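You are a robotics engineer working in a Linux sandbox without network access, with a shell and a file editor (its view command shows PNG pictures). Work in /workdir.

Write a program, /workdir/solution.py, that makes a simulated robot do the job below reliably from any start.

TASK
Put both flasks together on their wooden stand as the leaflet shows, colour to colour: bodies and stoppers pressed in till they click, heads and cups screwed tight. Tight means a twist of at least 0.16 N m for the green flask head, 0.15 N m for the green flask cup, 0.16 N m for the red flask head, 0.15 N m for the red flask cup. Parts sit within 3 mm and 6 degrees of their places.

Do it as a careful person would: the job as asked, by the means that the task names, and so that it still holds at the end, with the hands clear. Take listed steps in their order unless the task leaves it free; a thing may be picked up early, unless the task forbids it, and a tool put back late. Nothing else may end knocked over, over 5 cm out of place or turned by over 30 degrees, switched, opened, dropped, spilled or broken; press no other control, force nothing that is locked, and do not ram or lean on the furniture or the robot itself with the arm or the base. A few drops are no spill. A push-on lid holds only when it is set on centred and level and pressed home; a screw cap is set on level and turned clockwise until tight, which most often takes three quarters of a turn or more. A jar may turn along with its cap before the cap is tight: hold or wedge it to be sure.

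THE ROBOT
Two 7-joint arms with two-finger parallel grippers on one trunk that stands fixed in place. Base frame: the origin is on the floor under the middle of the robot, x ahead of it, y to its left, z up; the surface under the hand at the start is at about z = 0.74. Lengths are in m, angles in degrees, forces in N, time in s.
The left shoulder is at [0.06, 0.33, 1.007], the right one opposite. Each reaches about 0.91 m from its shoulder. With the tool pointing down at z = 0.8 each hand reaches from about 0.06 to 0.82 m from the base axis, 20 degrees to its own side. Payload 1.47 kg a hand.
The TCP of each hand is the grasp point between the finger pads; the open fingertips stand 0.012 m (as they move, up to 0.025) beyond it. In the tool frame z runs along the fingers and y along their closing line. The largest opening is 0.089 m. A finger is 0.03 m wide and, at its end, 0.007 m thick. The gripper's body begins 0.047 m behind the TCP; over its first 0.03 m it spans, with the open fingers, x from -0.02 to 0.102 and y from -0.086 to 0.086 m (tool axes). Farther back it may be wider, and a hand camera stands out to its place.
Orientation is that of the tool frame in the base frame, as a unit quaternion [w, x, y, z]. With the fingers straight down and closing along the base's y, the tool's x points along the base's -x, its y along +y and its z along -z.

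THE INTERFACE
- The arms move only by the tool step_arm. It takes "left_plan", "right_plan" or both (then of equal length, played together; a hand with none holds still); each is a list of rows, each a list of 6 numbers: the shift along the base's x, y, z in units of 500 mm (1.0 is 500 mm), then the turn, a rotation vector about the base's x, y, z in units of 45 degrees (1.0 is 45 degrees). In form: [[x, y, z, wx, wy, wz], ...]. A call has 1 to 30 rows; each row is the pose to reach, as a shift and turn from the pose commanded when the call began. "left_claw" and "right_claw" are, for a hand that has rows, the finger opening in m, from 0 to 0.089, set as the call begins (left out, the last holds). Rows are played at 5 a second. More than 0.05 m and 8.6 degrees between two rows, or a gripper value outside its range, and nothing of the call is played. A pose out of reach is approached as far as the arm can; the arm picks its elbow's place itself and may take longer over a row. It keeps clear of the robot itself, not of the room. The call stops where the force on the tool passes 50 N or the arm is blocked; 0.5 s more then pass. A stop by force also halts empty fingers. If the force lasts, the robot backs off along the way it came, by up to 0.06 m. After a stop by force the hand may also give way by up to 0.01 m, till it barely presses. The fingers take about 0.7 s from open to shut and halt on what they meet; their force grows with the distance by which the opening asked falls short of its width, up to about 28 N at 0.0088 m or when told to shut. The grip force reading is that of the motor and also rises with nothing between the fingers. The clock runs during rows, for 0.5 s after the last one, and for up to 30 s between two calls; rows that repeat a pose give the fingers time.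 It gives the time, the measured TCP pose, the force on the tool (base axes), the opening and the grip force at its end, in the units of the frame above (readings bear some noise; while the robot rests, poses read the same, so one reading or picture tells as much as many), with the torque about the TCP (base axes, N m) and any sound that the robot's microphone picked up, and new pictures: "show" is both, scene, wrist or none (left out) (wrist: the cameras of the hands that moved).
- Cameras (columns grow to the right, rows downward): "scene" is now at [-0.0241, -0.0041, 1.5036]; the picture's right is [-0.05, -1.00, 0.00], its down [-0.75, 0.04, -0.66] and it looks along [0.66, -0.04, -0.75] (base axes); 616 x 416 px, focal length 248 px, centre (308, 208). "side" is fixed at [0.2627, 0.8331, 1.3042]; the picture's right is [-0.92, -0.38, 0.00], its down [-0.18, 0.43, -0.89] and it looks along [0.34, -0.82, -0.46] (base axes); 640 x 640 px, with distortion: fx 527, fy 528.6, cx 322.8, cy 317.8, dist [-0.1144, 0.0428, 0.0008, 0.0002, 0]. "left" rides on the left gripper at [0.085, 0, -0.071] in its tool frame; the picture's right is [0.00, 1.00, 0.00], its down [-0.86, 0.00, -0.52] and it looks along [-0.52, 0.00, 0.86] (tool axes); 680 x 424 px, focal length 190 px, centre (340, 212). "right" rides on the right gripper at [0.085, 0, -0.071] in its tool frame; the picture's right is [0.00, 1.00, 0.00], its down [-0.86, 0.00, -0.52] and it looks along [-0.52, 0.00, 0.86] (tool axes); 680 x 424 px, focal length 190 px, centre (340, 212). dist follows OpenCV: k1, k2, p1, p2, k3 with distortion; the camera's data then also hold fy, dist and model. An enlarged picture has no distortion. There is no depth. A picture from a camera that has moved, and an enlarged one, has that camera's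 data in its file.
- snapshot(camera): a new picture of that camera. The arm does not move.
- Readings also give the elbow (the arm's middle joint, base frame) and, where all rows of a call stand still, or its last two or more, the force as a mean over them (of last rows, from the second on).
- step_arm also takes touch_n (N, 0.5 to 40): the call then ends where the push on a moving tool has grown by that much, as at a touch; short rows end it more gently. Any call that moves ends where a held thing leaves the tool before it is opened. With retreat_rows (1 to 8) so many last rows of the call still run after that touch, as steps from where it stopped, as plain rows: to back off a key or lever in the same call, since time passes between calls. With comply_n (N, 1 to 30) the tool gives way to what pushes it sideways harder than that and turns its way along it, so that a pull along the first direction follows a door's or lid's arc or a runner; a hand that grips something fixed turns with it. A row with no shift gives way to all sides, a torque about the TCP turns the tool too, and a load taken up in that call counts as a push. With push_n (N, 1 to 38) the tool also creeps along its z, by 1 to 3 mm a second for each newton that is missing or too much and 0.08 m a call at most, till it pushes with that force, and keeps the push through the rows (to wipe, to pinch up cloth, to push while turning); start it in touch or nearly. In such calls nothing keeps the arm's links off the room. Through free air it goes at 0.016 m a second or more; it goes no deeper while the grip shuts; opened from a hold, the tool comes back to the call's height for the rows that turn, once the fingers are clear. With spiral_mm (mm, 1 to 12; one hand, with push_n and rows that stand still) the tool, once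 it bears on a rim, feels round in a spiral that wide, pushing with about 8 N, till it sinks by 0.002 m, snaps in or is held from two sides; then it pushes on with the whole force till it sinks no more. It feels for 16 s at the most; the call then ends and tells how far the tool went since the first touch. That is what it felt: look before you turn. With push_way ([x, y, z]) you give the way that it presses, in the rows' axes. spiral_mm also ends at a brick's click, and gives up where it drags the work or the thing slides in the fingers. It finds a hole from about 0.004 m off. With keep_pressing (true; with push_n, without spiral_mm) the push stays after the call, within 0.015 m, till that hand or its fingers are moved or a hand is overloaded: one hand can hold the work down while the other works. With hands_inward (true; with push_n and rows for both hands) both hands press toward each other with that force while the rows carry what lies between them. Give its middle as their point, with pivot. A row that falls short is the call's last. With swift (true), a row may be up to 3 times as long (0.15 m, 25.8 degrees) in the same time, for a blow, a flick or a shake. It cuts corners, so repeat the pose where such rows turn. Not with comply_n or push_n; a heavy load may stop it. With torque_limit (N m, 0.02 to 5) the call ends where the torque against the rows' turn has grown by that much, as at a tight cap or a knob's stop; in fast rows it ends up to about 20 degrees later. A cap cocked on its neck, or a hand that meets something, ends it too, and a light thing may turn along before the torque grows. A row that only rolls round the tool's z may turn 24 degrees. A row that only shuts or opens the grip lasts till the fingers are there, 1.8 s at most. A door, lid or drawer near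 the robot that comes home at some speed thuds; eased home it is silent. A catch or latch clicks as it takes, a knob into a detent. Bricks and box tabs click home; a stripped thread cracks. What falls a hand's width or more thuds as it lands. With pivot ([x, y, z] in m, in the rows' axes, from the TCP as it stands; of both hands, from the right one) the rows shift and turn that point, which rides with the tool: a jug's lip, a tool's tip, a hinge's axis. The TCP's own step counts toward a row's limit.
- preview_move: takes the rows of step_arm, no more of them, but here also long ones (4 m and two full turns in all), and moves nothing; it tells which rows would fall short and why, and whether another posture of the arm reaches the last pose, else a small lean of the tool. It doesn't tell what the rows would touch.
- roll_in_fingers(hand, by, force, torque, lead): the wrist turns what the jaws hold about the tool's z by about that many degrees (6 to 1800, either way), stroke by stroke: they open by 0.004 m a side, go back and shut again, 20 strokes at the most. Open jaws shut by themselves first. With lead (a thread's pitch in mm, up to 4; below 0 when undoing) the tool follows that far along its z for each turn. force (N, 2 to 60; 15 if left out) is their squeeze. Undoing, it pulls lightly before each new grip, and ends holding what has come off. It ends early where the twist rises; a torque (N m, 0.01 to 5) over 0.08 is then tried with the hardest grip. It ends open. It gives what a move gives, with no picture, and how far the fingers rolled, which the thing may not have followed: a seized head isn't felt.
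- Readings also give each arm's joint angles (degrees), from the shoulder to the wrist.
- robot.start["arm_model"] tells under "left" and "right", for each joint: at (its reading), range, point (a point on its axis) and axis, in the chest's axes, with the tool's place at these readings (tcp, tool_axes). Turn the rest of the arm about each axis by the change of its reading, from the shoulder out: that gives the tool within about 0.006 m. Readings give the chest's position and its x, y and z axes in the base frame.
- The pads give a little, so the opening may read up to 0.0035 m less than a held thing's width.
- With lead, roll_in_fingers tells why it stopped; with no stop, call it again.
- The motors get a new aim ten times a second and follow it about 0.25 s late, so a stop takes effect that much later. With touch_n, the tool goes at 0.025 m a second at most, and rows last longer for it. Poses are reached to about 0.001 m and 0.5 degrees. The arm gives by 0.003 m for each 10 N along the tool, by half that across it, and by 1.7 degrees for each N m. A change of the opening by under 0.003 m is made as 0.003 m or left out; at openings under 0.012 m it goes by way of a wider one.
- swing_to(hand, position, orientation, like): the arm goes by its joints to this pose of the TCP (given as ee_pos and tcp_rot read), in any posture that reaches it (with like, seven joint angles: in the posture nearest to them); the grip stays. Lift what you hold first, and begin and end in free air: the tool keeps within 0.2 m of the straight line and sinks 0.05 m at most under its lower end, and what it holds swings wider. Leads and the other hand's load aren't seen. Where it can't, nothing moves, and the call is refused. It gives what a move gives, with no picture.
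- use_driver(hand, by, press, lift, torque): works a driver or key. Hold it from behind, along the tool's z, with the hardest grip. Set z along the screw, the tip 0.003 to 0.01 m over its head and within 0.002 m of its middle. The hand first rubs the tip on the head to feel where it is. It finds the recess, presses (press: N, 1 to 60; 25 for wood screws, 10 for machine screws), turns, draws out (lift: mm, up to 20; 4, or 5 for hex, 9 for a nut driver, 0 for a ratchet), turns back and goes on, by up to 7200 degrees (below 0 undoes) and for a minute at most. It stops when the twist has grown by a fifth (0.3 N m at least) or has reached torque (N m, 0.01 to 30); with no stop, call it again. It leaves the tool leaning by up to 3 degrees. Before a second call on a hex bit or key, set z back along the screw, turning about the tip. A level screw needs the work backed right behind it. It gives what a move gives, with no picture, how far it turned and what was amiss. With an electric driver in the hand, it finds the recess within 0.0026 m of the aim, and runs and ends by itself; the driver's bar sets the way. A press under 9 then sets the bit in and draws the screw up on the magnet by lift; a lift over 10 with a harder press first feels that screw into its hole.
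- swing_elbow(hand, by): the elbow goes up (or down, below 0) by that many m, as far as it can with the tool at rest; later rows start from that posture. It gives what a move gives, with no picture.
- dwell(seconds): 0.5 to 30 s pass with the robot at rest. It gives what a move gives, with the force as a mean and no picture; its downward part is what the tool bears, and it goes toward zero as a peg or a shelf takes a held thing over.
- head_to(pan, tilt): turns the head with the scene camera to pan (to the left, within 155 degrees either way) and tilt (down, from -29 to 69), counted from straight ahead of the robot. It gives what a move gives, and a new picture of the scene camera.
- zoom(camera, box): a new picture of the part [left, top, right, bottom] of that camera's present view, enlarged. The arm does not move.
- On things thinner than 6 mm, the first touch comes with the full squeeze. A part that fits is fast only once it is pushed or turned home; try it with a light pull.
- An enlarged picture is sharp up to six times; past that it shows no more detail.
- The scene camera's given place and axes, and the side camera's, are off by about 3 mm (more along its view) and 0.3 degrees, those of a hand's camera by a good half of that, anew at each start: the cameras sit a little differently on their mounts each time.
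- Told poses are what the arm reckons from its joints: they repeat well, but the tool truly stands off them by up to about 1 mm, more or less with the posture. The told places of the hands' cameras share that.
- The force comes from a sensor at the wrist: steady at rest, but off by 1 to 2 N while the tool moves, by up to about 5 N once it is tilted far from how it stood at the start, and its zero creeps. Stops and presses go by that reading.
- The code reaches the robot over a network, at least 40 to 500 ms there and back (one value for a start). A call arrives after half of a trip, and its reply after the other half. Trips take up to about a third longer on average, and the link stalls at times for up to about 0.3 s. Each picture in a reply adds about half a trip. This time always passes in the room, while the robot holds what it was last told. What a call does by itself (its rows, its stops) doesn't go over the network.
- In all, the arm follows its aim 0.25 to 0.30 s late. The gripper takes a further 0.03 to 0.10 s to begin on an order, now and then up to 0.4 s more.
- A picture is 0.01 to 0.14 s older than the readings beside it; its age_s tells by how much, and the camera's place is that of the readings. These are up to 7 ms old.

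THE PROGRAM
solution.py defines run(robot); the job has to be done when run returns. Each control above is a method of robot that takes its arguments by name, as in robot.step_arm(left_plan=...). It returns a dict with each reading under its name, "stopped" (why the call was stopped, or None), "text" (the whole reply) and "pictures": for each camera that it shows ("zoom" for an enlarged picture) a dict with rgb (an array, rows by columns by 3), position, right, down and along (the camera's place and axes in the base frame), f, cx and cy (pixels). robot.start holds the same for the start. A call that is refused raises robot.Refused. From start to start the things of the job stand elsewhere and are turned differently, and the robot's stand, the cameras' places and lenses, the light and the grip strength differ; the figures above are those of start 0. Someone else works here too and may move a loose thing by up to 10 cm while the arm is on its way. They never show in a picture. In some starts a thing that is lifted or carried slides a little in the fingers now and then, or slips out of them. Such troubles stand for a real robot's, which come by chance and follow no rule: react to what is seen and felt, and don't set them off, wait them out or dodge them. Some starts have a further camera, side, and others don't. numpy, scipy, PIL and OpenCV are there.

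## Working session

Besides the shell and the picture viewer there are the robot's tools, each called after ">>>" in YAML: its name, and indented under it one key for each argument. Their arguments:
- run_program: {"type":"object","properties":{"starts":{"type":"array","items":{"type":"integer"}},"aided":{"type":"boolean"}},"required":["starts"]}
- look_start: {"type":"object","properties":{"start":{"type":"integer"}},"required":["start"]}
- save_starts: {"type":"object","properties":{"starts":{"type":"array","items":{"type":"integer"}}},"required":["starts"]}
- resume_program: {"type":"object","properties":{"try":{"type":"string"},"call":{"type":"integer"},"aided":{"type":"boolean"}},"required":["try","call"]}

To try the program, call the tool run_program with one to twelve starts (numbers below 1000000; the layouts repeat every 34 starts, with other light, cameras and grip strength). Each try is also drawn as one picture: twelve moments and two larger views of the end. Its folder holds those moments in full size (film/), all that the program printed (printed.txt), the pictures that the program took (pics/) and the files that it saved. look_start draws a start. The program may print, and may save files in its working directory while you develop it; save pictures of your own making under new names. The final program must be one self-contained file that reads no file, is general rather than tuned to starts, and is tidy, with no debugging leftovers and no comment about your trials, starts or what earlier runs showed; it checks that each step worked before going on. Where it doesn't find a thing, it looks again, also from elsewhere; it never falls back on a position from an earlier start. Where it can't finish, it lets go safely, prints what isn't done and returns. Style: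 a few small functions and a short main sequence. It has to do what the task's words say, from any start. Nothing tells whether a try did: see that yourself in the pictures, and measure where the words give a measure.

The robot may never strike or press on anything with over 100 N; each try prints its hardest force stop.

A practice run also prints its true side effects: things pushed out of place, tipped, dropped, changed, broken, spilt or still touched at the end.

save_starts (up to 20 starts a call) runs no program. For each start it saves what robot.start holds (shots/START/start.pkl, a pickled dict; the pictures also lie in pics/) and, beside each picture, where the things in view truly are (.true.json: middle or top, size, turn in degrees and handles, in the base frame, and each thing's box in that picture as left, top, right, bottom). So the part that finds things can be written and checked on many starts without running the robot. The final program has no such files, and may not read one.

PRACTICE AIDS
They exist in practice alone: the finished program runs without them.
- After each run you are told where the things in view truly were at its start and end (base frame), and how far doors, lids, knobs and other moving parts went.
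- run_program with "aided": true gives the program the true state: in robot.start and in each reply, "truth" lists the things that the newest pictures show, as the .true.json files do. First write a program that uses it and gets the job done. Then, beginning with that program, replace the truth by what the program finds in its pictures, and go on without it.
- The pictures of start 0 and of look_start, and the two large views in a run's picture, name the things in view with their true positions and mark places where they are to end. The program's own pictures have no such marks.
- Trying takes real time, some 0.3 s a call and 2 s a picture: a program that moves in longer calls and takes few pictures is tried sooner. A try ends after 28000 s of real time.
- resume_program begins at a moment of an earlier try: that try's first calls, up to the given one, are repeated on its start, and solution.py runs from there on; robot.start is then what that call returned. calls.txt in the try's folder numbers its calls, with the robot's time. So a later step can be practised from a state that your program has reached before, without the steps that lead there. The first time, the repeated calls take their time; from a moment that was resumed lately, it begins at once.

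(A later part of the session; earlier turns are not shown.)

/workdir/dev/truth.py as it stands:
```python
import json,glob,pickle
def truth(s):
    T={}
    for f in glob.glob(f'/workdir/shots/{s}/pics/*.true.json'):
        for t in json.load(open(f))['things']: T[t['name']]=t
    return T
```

View /workdir/runs/005_start0/pics/003_zoom.png

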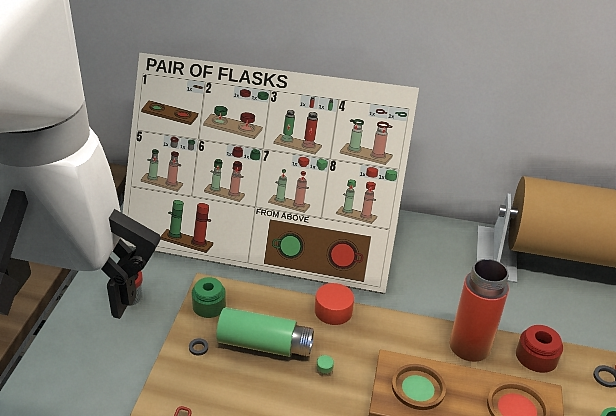

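View /workdir/pics/sides_12.png

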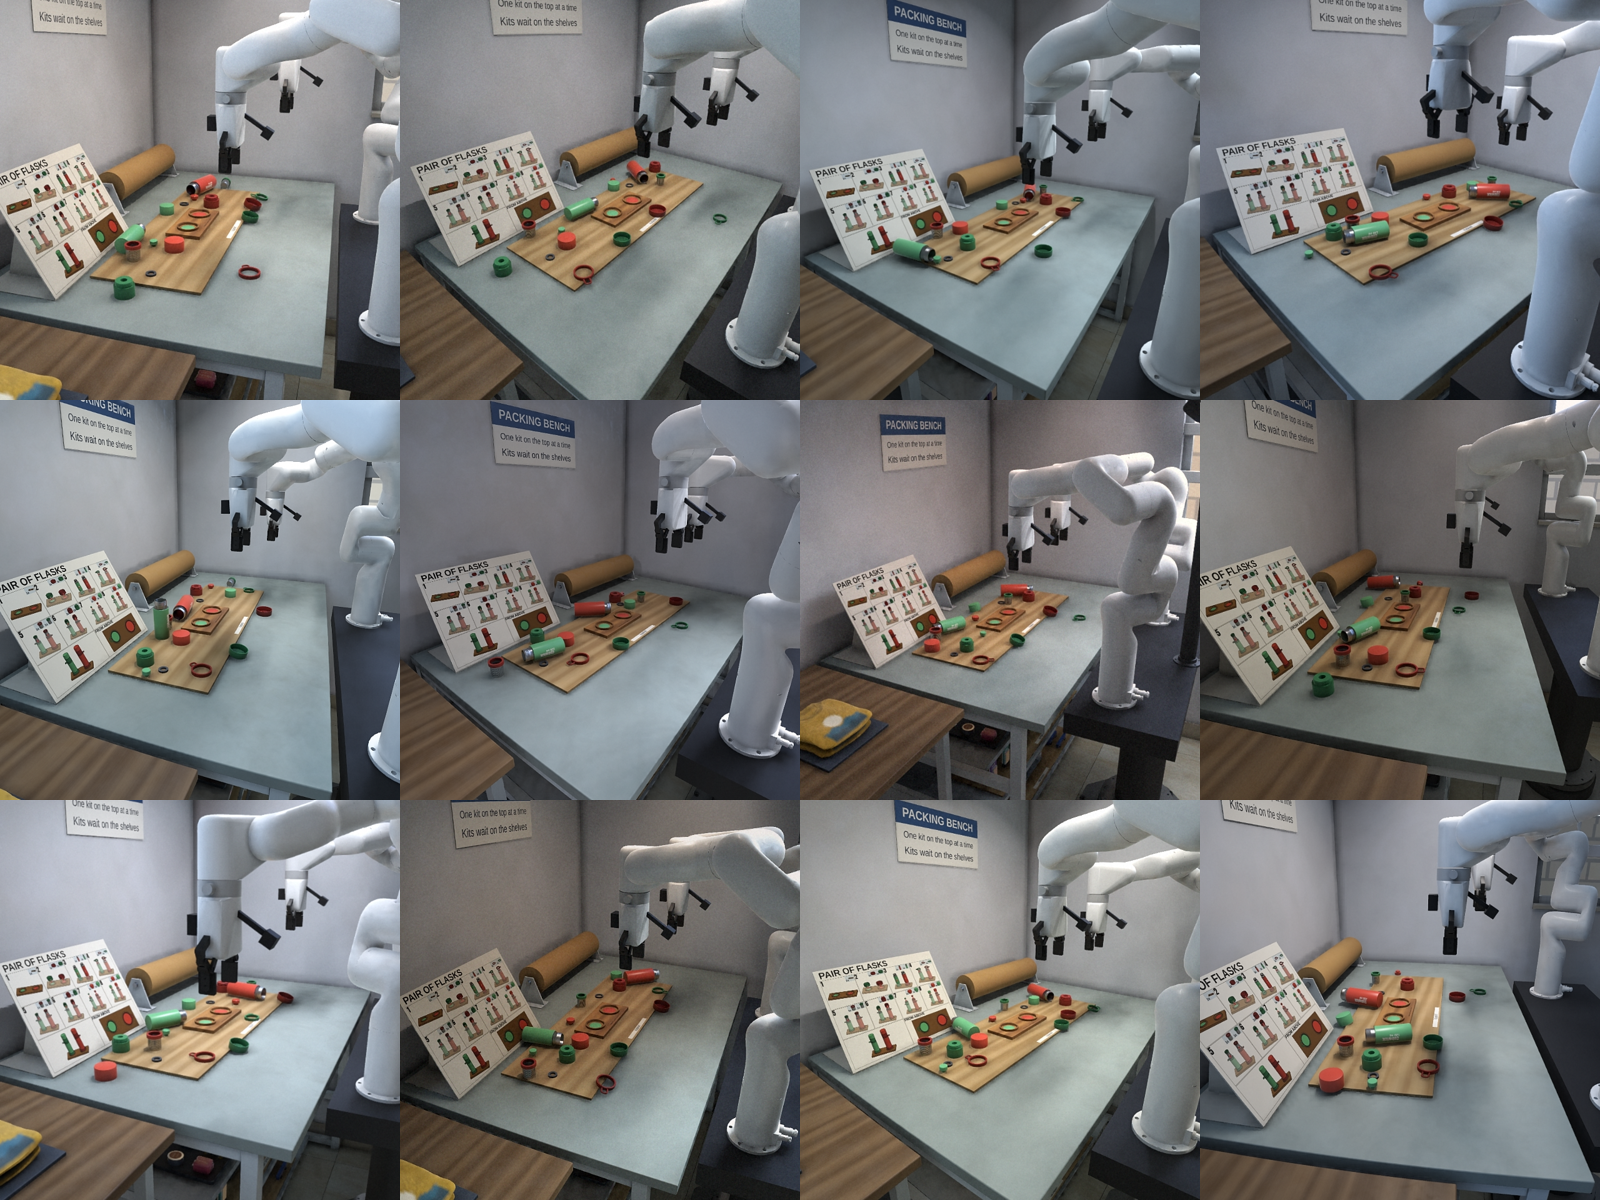

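```bash
cd /workdir; python3 - <<'E'
import sys; sys.path.insert(0,'dev')
from truth import truth
import numpy as np
A=[truth(s) for s in range(34)]
names=set().union(*[set(a) for a in A]); print(names)
for n in sorted(names):
    B=[(s,a[n]) for s,a in enumerate(A) if n in a]
    C=np.array([b['centre'] for s,b in B])
    print('%-22s'%n,len(B),C.min(0),C.max(0), 'sizes',set(tuple(b['size']) for s,b in B))
    print('     tilts',[(s,b['tilt']) for s,b in B if b['tilt']!=(90 if 'body' in n else 0)])
for s,a in enumerate(A):
    print(s,a['flask stand']['centre'],a['flask stand']['yaw'],'| G',a['green flask body']['centre'],a['green flask body']['yaw'],a['green flask body']['tilt'],'| R',a['red flask body']['centre'],a['red flask body']['yaw'],a['red flask body']['tilt'])
E
```

```text
{'large tea strainer', 'green flask head', 'red spout stopper', 'red flask boot', 'folded yellow t-shirt', 'small tea strainer', 'flask stand', 'green carry ring', 'red carry ring', 'red flask cup', 'green spout stopper', 'green flask body', 'green flask boot', 'green flask cup', 'flask kit board', 'red flask head', 'red flask body'}
flask kit board        33 [ 0.603 -0.14   0.747] [0.653 0.16  0.747] sizes {(0.8, 0.28, 0.014)}
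     tilts []
flask stand            34 [ 0.603 -0.14   0.758] [0.653 0.16  0.758] sizes {(0.23, 0.104, 0.019)}
     tilts []
folded yellow t-shirt  1 [0.708 0.878 0.778] [0.708 0.878 0.778] sizes {(0.18, 0.199, 0.02)}
     tilts []
green carry ring       34 [ 0.304 -0.515  0.744] [0.609 0.041 0.754] sizes {(0.065, 0.048, 0.009)}
     tilts [(3, 19), (12, 13), (22, 15), (26, 19), (28, 20), (29, 13), (33, 6)]
green flask body       34 [0.585 0.035 0.764] [0.758 0.456 0.811] sizes {(0.048, 0.048, 0.124)}
     tilts [(3, 82), (7, 0), (16, 0), (28, 99), (32, 0)]
green flask boot       34 [ 0.37  -0.189  0.75 ] [0.526 0.38  0.759] sizes {(0.054, 0.054, 0.02)}
     tilts [(3, 20), (7, 18), (10, 19), (12, 13), (16, 11), (18, 20), (20, 13), (31, 21)]
green flask cup        34 [ 0.59  -0.482  0.761] [0.807 0.155 0.764] sizes {(0.048, 0.048, 0.03)}
     tilts [(18, 16), (19, 15), (23, 17), (31, 17), (33, 15)]
green flask head       34 [0.587 0.157 0.759] [0.757 0.563 0.768] sizes {(0.048, 0.048, 0.038)}
     tilts []
green spout stopper    34 [0.584 0.021 0.749] [0.807 0.491 0.758] sizes {(0.022, 0.021, 0.018)}
     tilts [(3, 57), (17, 180)]
large tea strainer     34 [ 0.58  -0.025  0.76 ] [0.785 0.518 0.771] sizes {(0.043, 0.043, 0.044)}
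     tilts [(26, 84)]
red carry ring         34 [0.364 0.111 0.744] [0.555 0.457 0.754] sizes {(0.071, 0.054, 0.009)}
     tilts [(0, 15), (1, 13), (2, 19), (4, 15), (7, 13), (11, 11), (21, 15), (25, 17)]
red flask body         34 [ 0.581 -0.468  0.767] [0.87  0.047 0.82 ] sizes {(0.054, 0.054, 0.142)}
     tilts [(0, 0), (1, 82), (7, 91), (19, 84)]
red flask boot         34 [ 0.301 -0.512  0.75 ] [0.61  0.007 0.759] sizes {(0.06, 0.06, 0.02)}
     tilts [(3, 17), (7, 13), (9, 16), (12, 19), (15, 10), (18, 18), (20, 18), (21, 12), (24, 15), (30, 16), (31, 13)]
red flask cup          34 [0.591 0.046 0.755] [0.749 0.605 0.764] sizes {(0.054, 0.054, 0.03)}
     tilts []
red flask head         34 [ 0.564 -0.459  0.765] [ 0.807 -0.103  0.768] sizes {(0.054, 0.054, 0.038)}
     tilts [(3, 19), (30, 14)]
red spout stopper      34 [ 0.575 -0.507  0.749] [0.78  0.085 0.758] sizes {(0.028, 0.027, 0.018)}
     tilts [(13, 180), (17, 57), (19, 58), (23, 180)]
small tea strainer     34 [ 0.566 -0.595  0.757] [ 0.783 -0.041  0.771] sizes {(0.037, 0.037, 0.044)}
     tilts [(9, 84), (12, 84), (16, 84), (24, 84), (31, 84)]
0 [0.603, -0.09, 0.758] -90.0 | G [0.631, 0.175, 0.773] -76.0 90 | R [0.7, -0.092, 0.82] -4.0 0
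1 [0.603, 0.01, 0.758] -90.0 | G [0.698, 0.145, 0.773] -121.0 90 | R [0.741, -0.051, 0.777] -19.0 82
2 [0.603, 0.01, 0.758] -90.0 | G [0.708, 0.235, 0.773] 8.0 90 | R [0.619, -0.17, 0.776] 125.0 90
3 [0.653, -0.09, 0.758] -90.0 | G [0.651, 0.318, 0.772] 89.0 82 | R [0.776, -0.358, 0.776] 174.0 90
4 [0.603, -0.09, 0.758] -90.0 | G [0.682, 0.109, 0.773] -83.0 90 | R [0.697, -0.433, 0.776] -42.0 90
5 [0.603, -0.04, 0.758] -90.0 | G [0.702, 0.456, 0.764] -121.0 90 | R [0.733, -0.102, 0.776] 83.0 90
6 [0.603, -0.04, 0.758] -90.0 | G [0.726, 0.076, 0.773] 104.0 90 | R [0.742, -0.221, 0.776] 62.0 90
7 [0.603, -0.09, 0.758] -90.0 | G [0.693, 0.085, 0.811] -90.0 0 | R [0.745, -0.146, 0.775] -59.0 91
8 [0.603, 0.01, 0.758] -90.0 | G [0.715, 0.229, 0.773] -63.0 90 | R [0.722, -0.234, 0.776] 71.0 90
9 [0.603, 0.06, 0.758] -90.0 | G [0.726, 0.252, 0.773] -162.0 90 | R [0.717, -0.03, 0.776] 165.0 90
10 [0.603, -0.04, 0.758] -90.0 | G [0.676, 0.322, 0.773] -50.0 90 | R [0.709, -0.006, 0.776] -148.0 90
11 [0.653, 0.01, 0.758] -90.0 | G [0.758, 0.245, 0.773] -139.0 90 | R [0.758, -0.223, 0.776] 87.0 90
12 [0.603, -0.09, 0.758] -90.0 | G [0.72, 0.113, 0.773] -130.0 90 | R [0.677, -0.422, 0.776] 133.0 90
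13 [0.603, 0.06, 0.758] -90.0 | G [0.695, 0.173, 0.773] 178.0 90 | R [0.712, -0.204, 0.776] 149.0 90
14 [0.653, -0.09, 0.758] -90.0 | G [0.739, 0.308, 0.773] -86.0 90 | R [0.737, -0.381, 0.776] -159.0 90
15 [0.603, 0.01, 0.758] -90.0 | G [0.622, 0.28, 0.773] 69.0 90 | R [0.581, -0.248, 0.776] 50.0 90
16 [0.603, -0.14, 0.758] -90.0 | G [0.693, 0.035, 0.811] -90.0 0 | R [0.702, -0.16, 0.776] 101.0 90
17 [0.603, 0.06, 0.758] -90.0 | G [0.634, 0.382, 0.773] 151.0 90 | R [0.717, 0.047, 0.776] -170.0 90
18 [0.603, -0.04, 0.758] -90.0 | G [0.726, 0.153, 0.773] 6.0 90 | R [0.675, -0.331, 0.776] -65.0 90
19 [0.653, 0.11, 0.758] -90.0 | G [0.73, 0.294, 0.773] 76.0 90 | R [0.806, -0.222, 0.775] 3.0 84
20 [0.603, 0.06, 0.758] -90.0 | G [0.709, 0.173, 0.773] -128.0 90 | R [0.601, -0.237, 0.776] 138.0 90
21 [0.603, -0.04, 0.758] -90.0 | G [0.714, 0.171, 0.773] 167.0 90 | R [0.591, -0.416, 0.776] 128.0 90
22 [0.603, 0.06, 0.758] -90.0 | G [0.713, 0.229, 0.773] -79.0 90 | R [0.703, -0.268, 0.776] 154.0 90
23 [0.603, -0.04, 0.758] -90.0 | G [0.598, 0.141, 0.773] 20.0 90 | R [0.738, -0.106, 0.776] -14.0 90
24 [0.603, 0.16, 0.758] -90.0 | G [0.712, 0.285, 0.773] -119.0 90 | R [0.713, 0.041, 0.776] -83.0 90
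25 [0.603, 0.01, 0.758] -90.0 | G [0.613, 0.302, 0.773] -19.0 90 | R [0.744, -0.271, 0.776] 53.0 90
26 [0.603, 0.06, 0.758] -90.0 | G [0.711, 0.196, 0.773] -51.0 90 | R [0.715, 0.036, 0.776] 125.0 90
27 [0.603, -0.04, 0.758] -90.0 | G [0.675, 0.159, 0.773] 83.0 90 | R [0.736, -0.297, 0.776] -100.0 90
28 [0.653, 0.01, 0.758] -90.0 | G [0.704, 0.433, 0.77] 86.0 99 | R [0.87, -0.34, 0.767] -16.0 90
29 [0.653, -0.14, 0.758] -90.0 | G [0.755, 0.186, 0.773] 143.0 90 | R [0.702, -0.331, 0.776] -128.0 90
30 [0.653, -0.09, 0.758] -90.0 | G [0.674, 0.193, 0.773] 146.0 90 | R [0.751, -0.429, 0.776] 39.0 90
31 [0.603, 0.01, 0.758] -90.0 | G [0.585, 0.312, 0.773] -128.0 90 | R [0.655, -0.276, 0.776] 157.0 90
32 [0.653, -0.09, 0.758] -90.0 | G [0.743, 0.085, 0.811] -90.0 0 | R [0.749, -0.468, 0.776] 103.0 90
33 [0.603, -0.04, 0.758] -90.0 | G [0.728, 0.29, 0.773] 175.0 90 | R [0.686, -0.426, 0.776] 43.0 90
```

```bash
cd /workdir; cat > dev/lib0.py <<'E'
import numpy as np, pickle
from scipy.spatial.transform import Rotation as Rot
def rq(q): return Rot.from_quat([q[1],q[2],q[3],q[0]]).as_matrix()
def qr(R):
    x,y,z,w=Rot.from_matrix(R).as_quat(); return [float(w),float(x),float(y),float(z)]
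def rv(v): return Rot.from_rotvec(np.radians(np.asarray(v,float))).as_matrix()
def down(yaw):
    "tool down, tool x at this heading"
    c,s=np.cos(np.radians(yaw)),np.sin(np.radians(yaw))
    return np.array([[c,s,0],[s,-c,0],[0,0,-1.]])
CAM=np.array([0.085,0,-0.071])
class Bot:
    def __init__(s,robot):
        s.r=robot; s.last=robot.start; s.n=0
        s.truth={}
        s.note(robot.start)
    def note(s,rep):
        if 'left_ee_pos' in rep: s.last=rep
        for t in rep.get('truth',[]) or []: s.truth[t['name']]=t
        return rep
    def pose(s,h): return np.array(s.last[h+'_ee_pos']),rq(s.last[h+'_tcp_rot'])
    def move(s,h,p=None,R=None,claw=None,step=0.04,astep=8,hold=0,say=False,**kw):
        p0,R0=s.pose(h)
        p=p0 if p is None else np.asarray(p,float); R=R0 if R is None else R
        w=np.degrees(Rot.from_matrix(R@R0.T).as_rotvec()); d=p-p0
        n=max(1,int(np.ceil(max(np.linalg.norm(d)/step,np.linalg.norm(w)/astep))))
        n=min(n,30-hold)
        rows=[list(map(float,np.r_[d/0.5,w/45]*k/n)) for k in range(1,n+1)]
        rows+= [rows[-1]]*hold
        a={h+'_plan':rows,**kw}
        if claw is not None: a[h+'_claw']=claw
        rep=s.note(s.r.step_arm(**a))
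        p1,R1=s.pose(h)
        print(h,'t',rep['t'],'->',np.round(p1,4),'err mm',np.round((p1-p)*1000,1),'deg %.2f'%np.degrees(Rot.from_matrix(R@R1.T).magnitude()),'F',rep[h+'_ft_force'],'T',rep[h+'_ft_torque'],'w',rep[h+'_gripper_width'],rep[h+'_finger_force'],'stop',rep['stopped'],'J',rep[h+'_joint angles'])
        if say: print(rep['text'])
        return rep
    def swing(s,h,p,R,like=None):
        kw={} if like is None else {'like':list(map(float,like))}
        rep=s.note(s.r.swing_to(hand=h,position=list(map(float,p)),orientation=qr(R),**kw))
        print('swing',h,'t',rep['t'],rep[h+'_ee_pos'],rep[h+'_joint angles'],rep['stopped'])
        return rep
    def cam(s,h):
        p,R=s.pose(h)
        a=np.radians(31.2)
        return p+R@CAM,R@np.array([[0,1,0],[-np.cos(a),0,-np.sin(a)],[-np.sin(a),0,np.cos(a)]]).T
    def zoom(s,h,pt,radius,f=190.):
        c,Rc=s.cam(h); q=Rc.T@(np.asarray(pt)-c)
        u,v=340+f*q[0]/q[2],212+f*q[1]/q[2]; r=f*radius/q[2]
        box=[u-r*1.6,v-r,u+r*1.6,v+r]
        box=[int(np.clip(b,0,m)) for b,m in zip(box,(680,424,680,424))]
        return s.note(s.r.zoom(camera=h,box=box))
E
cat > solution.py <<'E'
import sys,os,time; sys.path.insert(0,'/workdir/dev')
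print(os.getcwd(), os.listdir('.'))
from lib0 import *
def run(robot):
    b=Bot(robot)
    print(robot.start.keys())
    T=lambda n: np.array(b.truth[n]['centre'])
    # leaflet
    b.move('left',[0.66,0.22,0.99],rv([0,-25,0])@down(180),say=True,show='both')
    r=b.zoom('left',[0.84,0.2,0.86],0.14); print(r['text'],{k:v for k,v in r['pictures']['zoom'].items() if k!='rgb'})
    for n in ['green flask head','large tea strainer','green spout stopper','red flask cup','green flask boot','red carry ring']:
        b.move('left',T(n)+[0,0,0.12],down(170))
        b.zoom('left',T(n),0.04)
    b.move('left',[0.45,0.3,1.0],down(170))
    b.move('right',[0.5,-0.3,1.0],down(190))
    for n in ['red spout stopper','small tea strainer','red flask boot','green carry ring','flask stand']:
        b.move('right',T(n)+[0,0,0.12 if n!='flask stand' else 0.18],down(170))
        b.zoom('right',T(n),0.04 if n!='flask stand' else 0.085)
    print(robot.preview_move(right_plan=[[0,0,0,0,0,2.0]])['text'])
    print(robot.preview_move(right_plan=[[0,0,0,0,0,-2.0]]))
E
```

```text
(no output)
```

>>> run_program:
  starts: [0]
  aided: true

```text
start 0: the program ran to its end; ended at 32 s after 28 calls; force stops 0; side effects: none; picture: runs/006_start0/film.png
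truly, at the start (base frame, m): green flask boot middle [0.475, 0.119, 0.759], turned -178.0 degrees; green carry ring middle [0.474, -0.177, 0.753], turned -163.0 degrees; small tea strainer middle [0.59, -0.255, 0.771], turned -94.0 degrees; red flask boot middle [0.549, -0.356, 0.759], turned -126.0 degrees; red carry ring middle [0.463, 0.245, 0.754], turned -3.0 degrees; large tea strainer middle [0.676, 0.391, 0.762], turned -140.0 degrees; green flask body middle [0.631, 0.175, 0.773], turned -76.0 degrees; green flask head middle [0.682, 0.271, 0.768], turned -123.0 degrees; green spout stopper middle [0.61, 0.09, 0.758], turned 104.0 degrees; green flask cup middle [0.676, -0.482, 0.764], turned 57.0 degrees; red flask body middle [0.7, -0.092, 0.82], turned -4.0 degrees; red flask head middle [0.706, -0.179, 0.768], turned -25.0 degrees; red spout stopper middle [0.706, -0.289, 0.758], turned 31.0 degrees; red flask cup middle [0.718, 0.097, 0.764], turned 119.0 degrees; flask stand middle [0.603, -0.09, 0.758], turned -90.0 degrees; flask kit board middle [0.603, -0.09, 0.747], turned -90.0 degrees
truly, at the end (base frame, m): green flask boot middle [0.475, 0.119, 0.759], turned -178.0 degrees; green carry ring middle [0.474, -0.177, 0.753], turned -163.0 degrees; small tea strainer middle [0.59, -0.255, 0.771], turned -94.0 degrees; red flask boot middle [0.549, -0.356, 0.759], turned -126.0 degrees; red carry ring middle [0.463, 0.245, 0.754], turned -3.0 degrees; large tea strainer middle [0.676, 0.391, 0.762], turned -140.0 degrees; green flask body middle [0.631, 0.175, 0.773], turned -76.0 degrees; green flask head middle [0.682, 0.271, 0.768], turned -123.0 degrees; green spout stopper middle [0.61, 0.09, 0.758], turned 104.0 degrees; green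 flask cup middle [0.676, -0.482, 0.764], turned 57.0 degrees; red flask body middle [0.7, -0.092, 0.82], turned -4.0 degrees; red flask head middle [0.706, -0.179, 0.768], turned -25.0 degrees; red spout stopper middle [0.706, -0.289, 0.758], turned 31.0 degrees; red flask cup middle [0.718, 0.097, 0.764], turned 119.0 degrees; flask stand middle [0.603, -0.09, 0.758], turned -90.0 degrees; flask kit board middle [0.603, -0.09, 0.747], turned -90.0 degrees
is at the shoulder); short by 0.002 m and 91.0 degrees; another posture of the arm reaches the last pose)', 'truth': [{'name': 'green flask boot', 'centre': [0.475, 0.119, 0.759], 'size': [0.054, 0.054, 0.02], 'yaw': -178.0, 'tilt': 0, 'foot_top_z': [0.749, 0.769]}, {'name': 'green carry ring', 'centre': [0.474, -0.177, 0.753], 'size': [0.065, 0.048, 0.009], 'yaw': -163.0, 'tilt': 0, 'foot_top_z': [0.749, 0.758]}, {'name': 'small tea strainer', 'centre': [0.59, -0.255, 0.771], 'size': [0.037, 0.037, 0.044], 'yaw': -94.0, 'tilt': 0, 'foot_top_z': [0.749, 0.793]}, {'name': 'red flask boot', 'centre': [0.549, -0.356, 0.759], 'size': [0.06, 0.06, 0.02], 'yaw': -126.0, 'tilt': 0, 'foot_top_z': [0.749, 0.769]}, {'name': 'red carry ring', 'centre': [0.463, 0.245, 0.754], 'size': [0.071, 0.054, 0.009], 'yaw': -3.0, 'tilt': 15, 'foot_top_z': [0.74, 0.768]}, {'name': 'large tea strainer', 'centre': [0.676, 0.391, 0.762], 'size': [0.043, 0.043, 0.044], 'yaw': -140.0, 'tilt': 0, 'foot_top_z': [0.74, 0.784]}, {'name': 'green flask body', 'centre': [0.631, 0.175, 0.773], 'size': [0.048, 0.048, 0.124], 'yaw': -76.0, 'tilt': 90, 'foot_top_z': [0.749, 0.797]}, {'name': 'green flask head', 'centre': [0.682, 0.271, 0.768], 'size': [0.048, 0.048, 0.038], 'yaw': -123.0, 'tilt': 0, 'foot_top_z': [0.749, 0.787]}, {'name': 'green spout stopper',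 'centre': [0.61, 0.09, 0.758], 'size': [0.022, 0.021, 0.018], 'yaw': 104.0, 'tilt': 0, 'foot_top_z': [0.749, 0.767]}, {'name': 'green flask cup', 'centre': [0.676, -0.482, 0.764], 'size': [0.048, 0.048, 0.03], 'yaw': 57.0, 'tilt': 0, 'foot_top_z': [0.749, 0.779]}, {'name': 'red flask body', 'centre': [0.7, -0.092, 0.82], 'size': [0.054, 0.054, 0.142], 'yaw': -4.0, 'tilt': 0, 'foot_top_z': [0.749, 0.891]}, {'name': 'red flask head', 'centre': [0.706, -0.179, 0.768], 'size': [0.054, 0.054, 0.038], 'yaw': -25.0, 'tilt': 0, 'foot_top_z': [0.749, 0.787]}, {'name': 'red spout stopper', 'centre': [0.706, -0.289, 0.758], 'size': [0.028, 0.027, 0.018], 'yaw': 31.0, 'tilt': 0, 'foot_top_z': [0.749, 0.767]}, {'name': 'red flask cup', 'centre': [0.718, 0.097, 0.764], 'size': [0.054, 0.054, 0.03], 'yaw': 119.0, 'tilt': 0, 'foot_top_z': [0.749, 0.779]}, {'name': 'flask stand', 'centre': [0.603, -0.09, 0.758], 'size': [0.23, 0.104, 0.019], 'yaw': -90.0, 'tilt': 0, 'foot_top_z': [0.749, 0.768]}, {'name': 'flask kit board', 'centre': [0.603, -0.09, 0.747], 'size': [0.8, 0.28, 0.014], 'yaw': -90.0, 'tilt': 0, 'foot_top_z': [0.74, 0.754]}], 'pictures': {}}
```

```bash
cd /workdir; cut -c1-900 runs/006_start0/printed.txt; ls runs/006_start0/pics; cat > dev/mont.py <<'E'
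import sys,glob
from PIL import Image, ImageDraw
def mont(files,out,cols=2,scale=1.0):
    ims=[Image.open(f).convert('RGB') for f in files]
    w=int(max(i.size[0] for i in ims)*scale);h=int(max(i.size[1] for i in ims)*scale)
    M=Image.new('RGB',(w*cols,h*((len(ims)+cols-1)//cols)))
    for k,(i,f) in enumerate(zip(ims,files)):
        i=i.resize((int(i.size[0]*scale),int(i.size[1]*scale)),Image.LANCZOS); ImageDraw.Draw(i).text((3,3),f.split('/')[-1],fill=(255,255,0))
        M.paste(i,((k%cols)*w,(k//cols)*h))
    M.save(out)
if __name__=='__main__': mont(sys.argv[4:],sys.argv[1],int(sys.argv[2]),float(sys.argv[3]))
E
python3 dev/mont.py pics/m.png 3 1 runs/006_start0/pics/*zoom.png
```

```text
/workdir/runs/006_start0 ['.link', 'solution.py', 'printed.txt', 'pics']
dict_keys(['stopped', 'text', 't', 'left_ee_pos', 'left_tcp_rot', 'left_ft_force', 'left_ft_torque', 'left_gripper_width', 'left_finger_force', 'left_joint angles', 'left_elbow', 'right_ee_pos', 'right_tcp_rot', 'right_ft_force', 'right_ft_torque', 'right_gripper_width', 'right_finger_force', 'right_joint angles', 'right_elbow', 'chest position', 'chest axes', 'head pan, tilt', 'truth', 'pictures', 'arm_model'])
left t 2.3 -> [0.6602 0.2198 0.99  ] err mm [ 0.2 -0.2  0. ] deg 0.27 F [0.2, 0.2, 0.4] T [-0.01, 0.06, -0.03] w 0.089 0.0 stop None J [17.3, 10.2, -6.0, 109.7, -6.9, 35.8, -163.8]
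t: 2.3
left_ee_pos: [0.6602, 0.2198, 0.99]
left_tcp_rot: [0.217, 0.001, 0.976, 0.002]
left_ft_force: [0.2, 0.2, 0.4]
left_ft_torque: [-0.01, 0.06, -0.03]
left_gripper_width: 0.089
left_finger_force: 0.0
left_joint angles: [17.3, 10.2, -6.0, 109.7, -6.9, 35.8, -163.8]
left_elbow: [0.16, 0.3051, 1.2859]
right_ee_pos: [0.4384, -0.3627, 1.0415]
right_tcp_rot: [0.001, 0.0, 1.0, 0.0]
right_ft_force: [-0.1, 0.0, 0.2]
right_ft_torque: [0.0, -0.01, 0.0]
right_gripper_width: 0.089
right_finger_force: 0.0
right_joint angles: [-70.2, -34.7, 50.4, 122.7, 26.4, 82.0, 150.7]
right_elbow: [0.0512, -0.1849, 1.2672]
left joints allow a turn about the tool's z of: [10.0, -360.0]
chest position: [-0.0001, 0.0001, 1.0069]
chest axes: [[1.0, 0.0, 0.0], [0.0, 1.0, 0.0], [0.0, 0.0, 1.0]]
head pan, tilt: [-3.1, 48.9]
2.60 times; it has an f, cx and cy of its own {'position': array([0.5532, 0.2198, 1.018 ]), 'right': array([-0.    ,  1.    ,  0.0046]), 'down': array([ 0.5555, -0.0038,  0.8315]), 'along': array([ 0.8315,  0.0026, -0.5555]), 'f': 493.0, 'cx': 372.5, 'cy': 171.7, 'age_s': 0.021}
left t 5.0 -> [0.6816 0.2704 0.8881] err mm [-0.4 -0.6  0.1] deg 0.26 F [-0.2, 0.5, -0.2] T [-0.08, -0.04, -0.01] w 0.089 0.0 stop None J [-12.8, 36.6, 24.9, 82.2, -15.9, 64.8, -175.4]
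left t 7.5 -> [0.676  0.3905 0.8819] err mm [ 0.  -0.5 -0.1] deg 0.02 F [0.0, 0.1, 0.0] T [-0.01, -0.01, 0.0] w 0.089 0.0 stop None J [-41.3, 44.8, 51.2, 83.2, -36.0, 69.2, -175.5]
left t 10.8 -> [0.6104 0.0918 0.8774] err mm [ 0.4  1.8 -0.6] deg 0.02 F [0.2, -0.2, -0.2] T [0.03, 0.03, -0.01] w 0.089 0.1 stop None J [-16.7, 42.5, 54.0, 89.7, -36.5, 66.8, -145.0]
left t 13.1 -> [0.7179 0.0966 0.8852] err mm [-0.1 -0.4  1.2] deg 0.02 F [0.2, 0.2, -0.1] T [-0.02, 0.02, 0.0] w 0.089 0.0 stop None J [2.1, 62.2, 45.2, 45.1, -39.2, 83.5, -157.5]
left t 15.5 -> [0.4746 0.1195 0.8783] err mm [-0.4  0.5 -0.7] deg 0.12 F [0.3, -0.1, 0.1] T [0.02, 0.04, 0.0] w 0.089 0.0 stop None J [-43.6, 18.4, 73.7, 125.1, -22.8, 51.8, -146.2]
left t 17.2 -> [0.4631 0.2443 0.875 ] err mm [ 0.1 -0.7  1. ] deg 0.19 F [-0.3, 0.8, 0.5] T [-0.11, -0.04, -0.01] w 0.089 0.0 stop None J [-86.8, 19.0, 100.6, 136.2, -24.6, 50.0, -159.4]
left t 19.9 -> [0.45   0.3002 0.9986] err mm [ 0.   0.2 -1.4] deg 0.41 F [0.3, 0.0, -0.2] T [0.0, 0.05, 0.0] w 0.089 0.0 stop None J [-106.4, 33.7, 123.1, 126.6, -28.9, 75.7, -160.4]
right t 21.1 -> [ 0.5    -0.2999  0.9991] err mm [ 0.   0.1 -0.9] deg 0.31 F [0.2, 0.0, 0.0] T [0.0, 0.03, 0.0] w 0.089 0.0 stop None J [-75.8, -23.7, 70.0, 117.7, 23.3, 72.5, 154.8]
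right t 23.0 -> [ 0.7058 -0.2889  0.8798] err mm [-0.2  0.1  1.8] deg 0.16 F [0.1, 0.2, 0.8] T [-0.04, 0.0, 0.0] w 0.089 0.0 stop None J [-141.9, -54.5, 122.0, 72.6, 45.2, 76.1, 171.6]
right t 24.7 -> [ 0.5892 -0.256   0.8902] err mm [-0.8 -1.  -0.8] deg 0.57 F [-0.2, 0.6, -0.1] T [-0.07, 0.01, 0.01] w 0.089 0.0 stop None J [-112.0, -40.5, 106.8, 106.5, 43.0, 66.4, 169.9]
right t 27.0 -> [ 0.5504 -0.3541  0.8784] err mm [ 1.4  1.9 -0.6] deg 0.35 F [0.0, 0.0, 0.1] T [0.0, 0.0, 0.0] w 0.089 0.0 stop None J [-113.7, -36.1, 101.8, 117.2, 41.1, 61.8, 157.9]
right t 28.9 -> [ 0.4735 -0.177   0.8731] err mm [-0.5  0.   0.1] deg 0.27 F [-0.2, 0.1, 0.5] T [-0.01, -0.03, 0.01] w 0.089 0.0 stop None J [-77.1, -46.6, 87.5, 127.3, 52.0, 66.8, 172.8]
right t 31.5 -> [ 0.6016 -0.0902  0.9366] err mm [-1.4 -0.2 -1.4] deg 1.08 F [0.0, 0.1, -0.1] T [-0.01, 0.0, -0.01] w 0.089 0.1 stop None J [-112.3, -91.3, 61.0, 82.9, 95.1, 118.5, 175.4]
every row is in reach
{'stopped': None, 'text': 'right hand would fall short: row 1 (row 1: joint 7 at its end (1 is at the shoulder); short by 0.002 m and 91.0 degrees; another posture of the arm reaches the last pose)', 'right hand would fall short': 'row 1 (row 1: joint 7 at its end (1 is at the shoulder); short by 0.002 m and 91.0 degrees; another posture of the arm reaches the last pose)', 'truth': [{'name': 'green flask boot', 'centre': [0.475, 0.119, 0.759], 'size': [0.054, 0.054, 0.02], 'yaw': -178.0, 'tilt': 0, 'foot_top_z': [0.749, 0.769]}, {'name': 'green carry ring', 'centre': [0.474, -0.177, 0.753], 'size': [0.065, 0.048, 0.009], 'yaw': -163.0, 'tilt': 0, 'foot_top_z': [0.749, 0.758]}, {'name': 'small tea strainer', 'centre': [0.59, -0.255, 0.771], 'size': [0.037, 0.037, 0.044], 'yaw': -94.0, 'tilt': 0, 'foot_top_z': [0.749, 0.793]}, {'name':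 'red flask boot', 'centre': [0.549, -0.356, 0.759], 's
000_left.json
000_left.png
000_right.json
000_right.png
000_scene.json
000_scene.png
000_side.json
000_side.png
001_left.json
001_left.png
001_scene.json
001_scene.png
002_zoom.json
002_zoom.png
004_zoom.json
004_zoom.png
007_zoom.json
007_zoom.png
009_zoom.json
009_zoom.png
012_zoom.json
012_zoom.png
014_zoom.json
014_zoom.png
016_zoom.json
016_zoom.png
021_zoom.json
021_zoom.png
023_zoom.json
023_zoom.png
026_zoom.json
026_zoom.png
028_zoom.json
028_zoom.png
031_zoom.json
031_zoom.png
```

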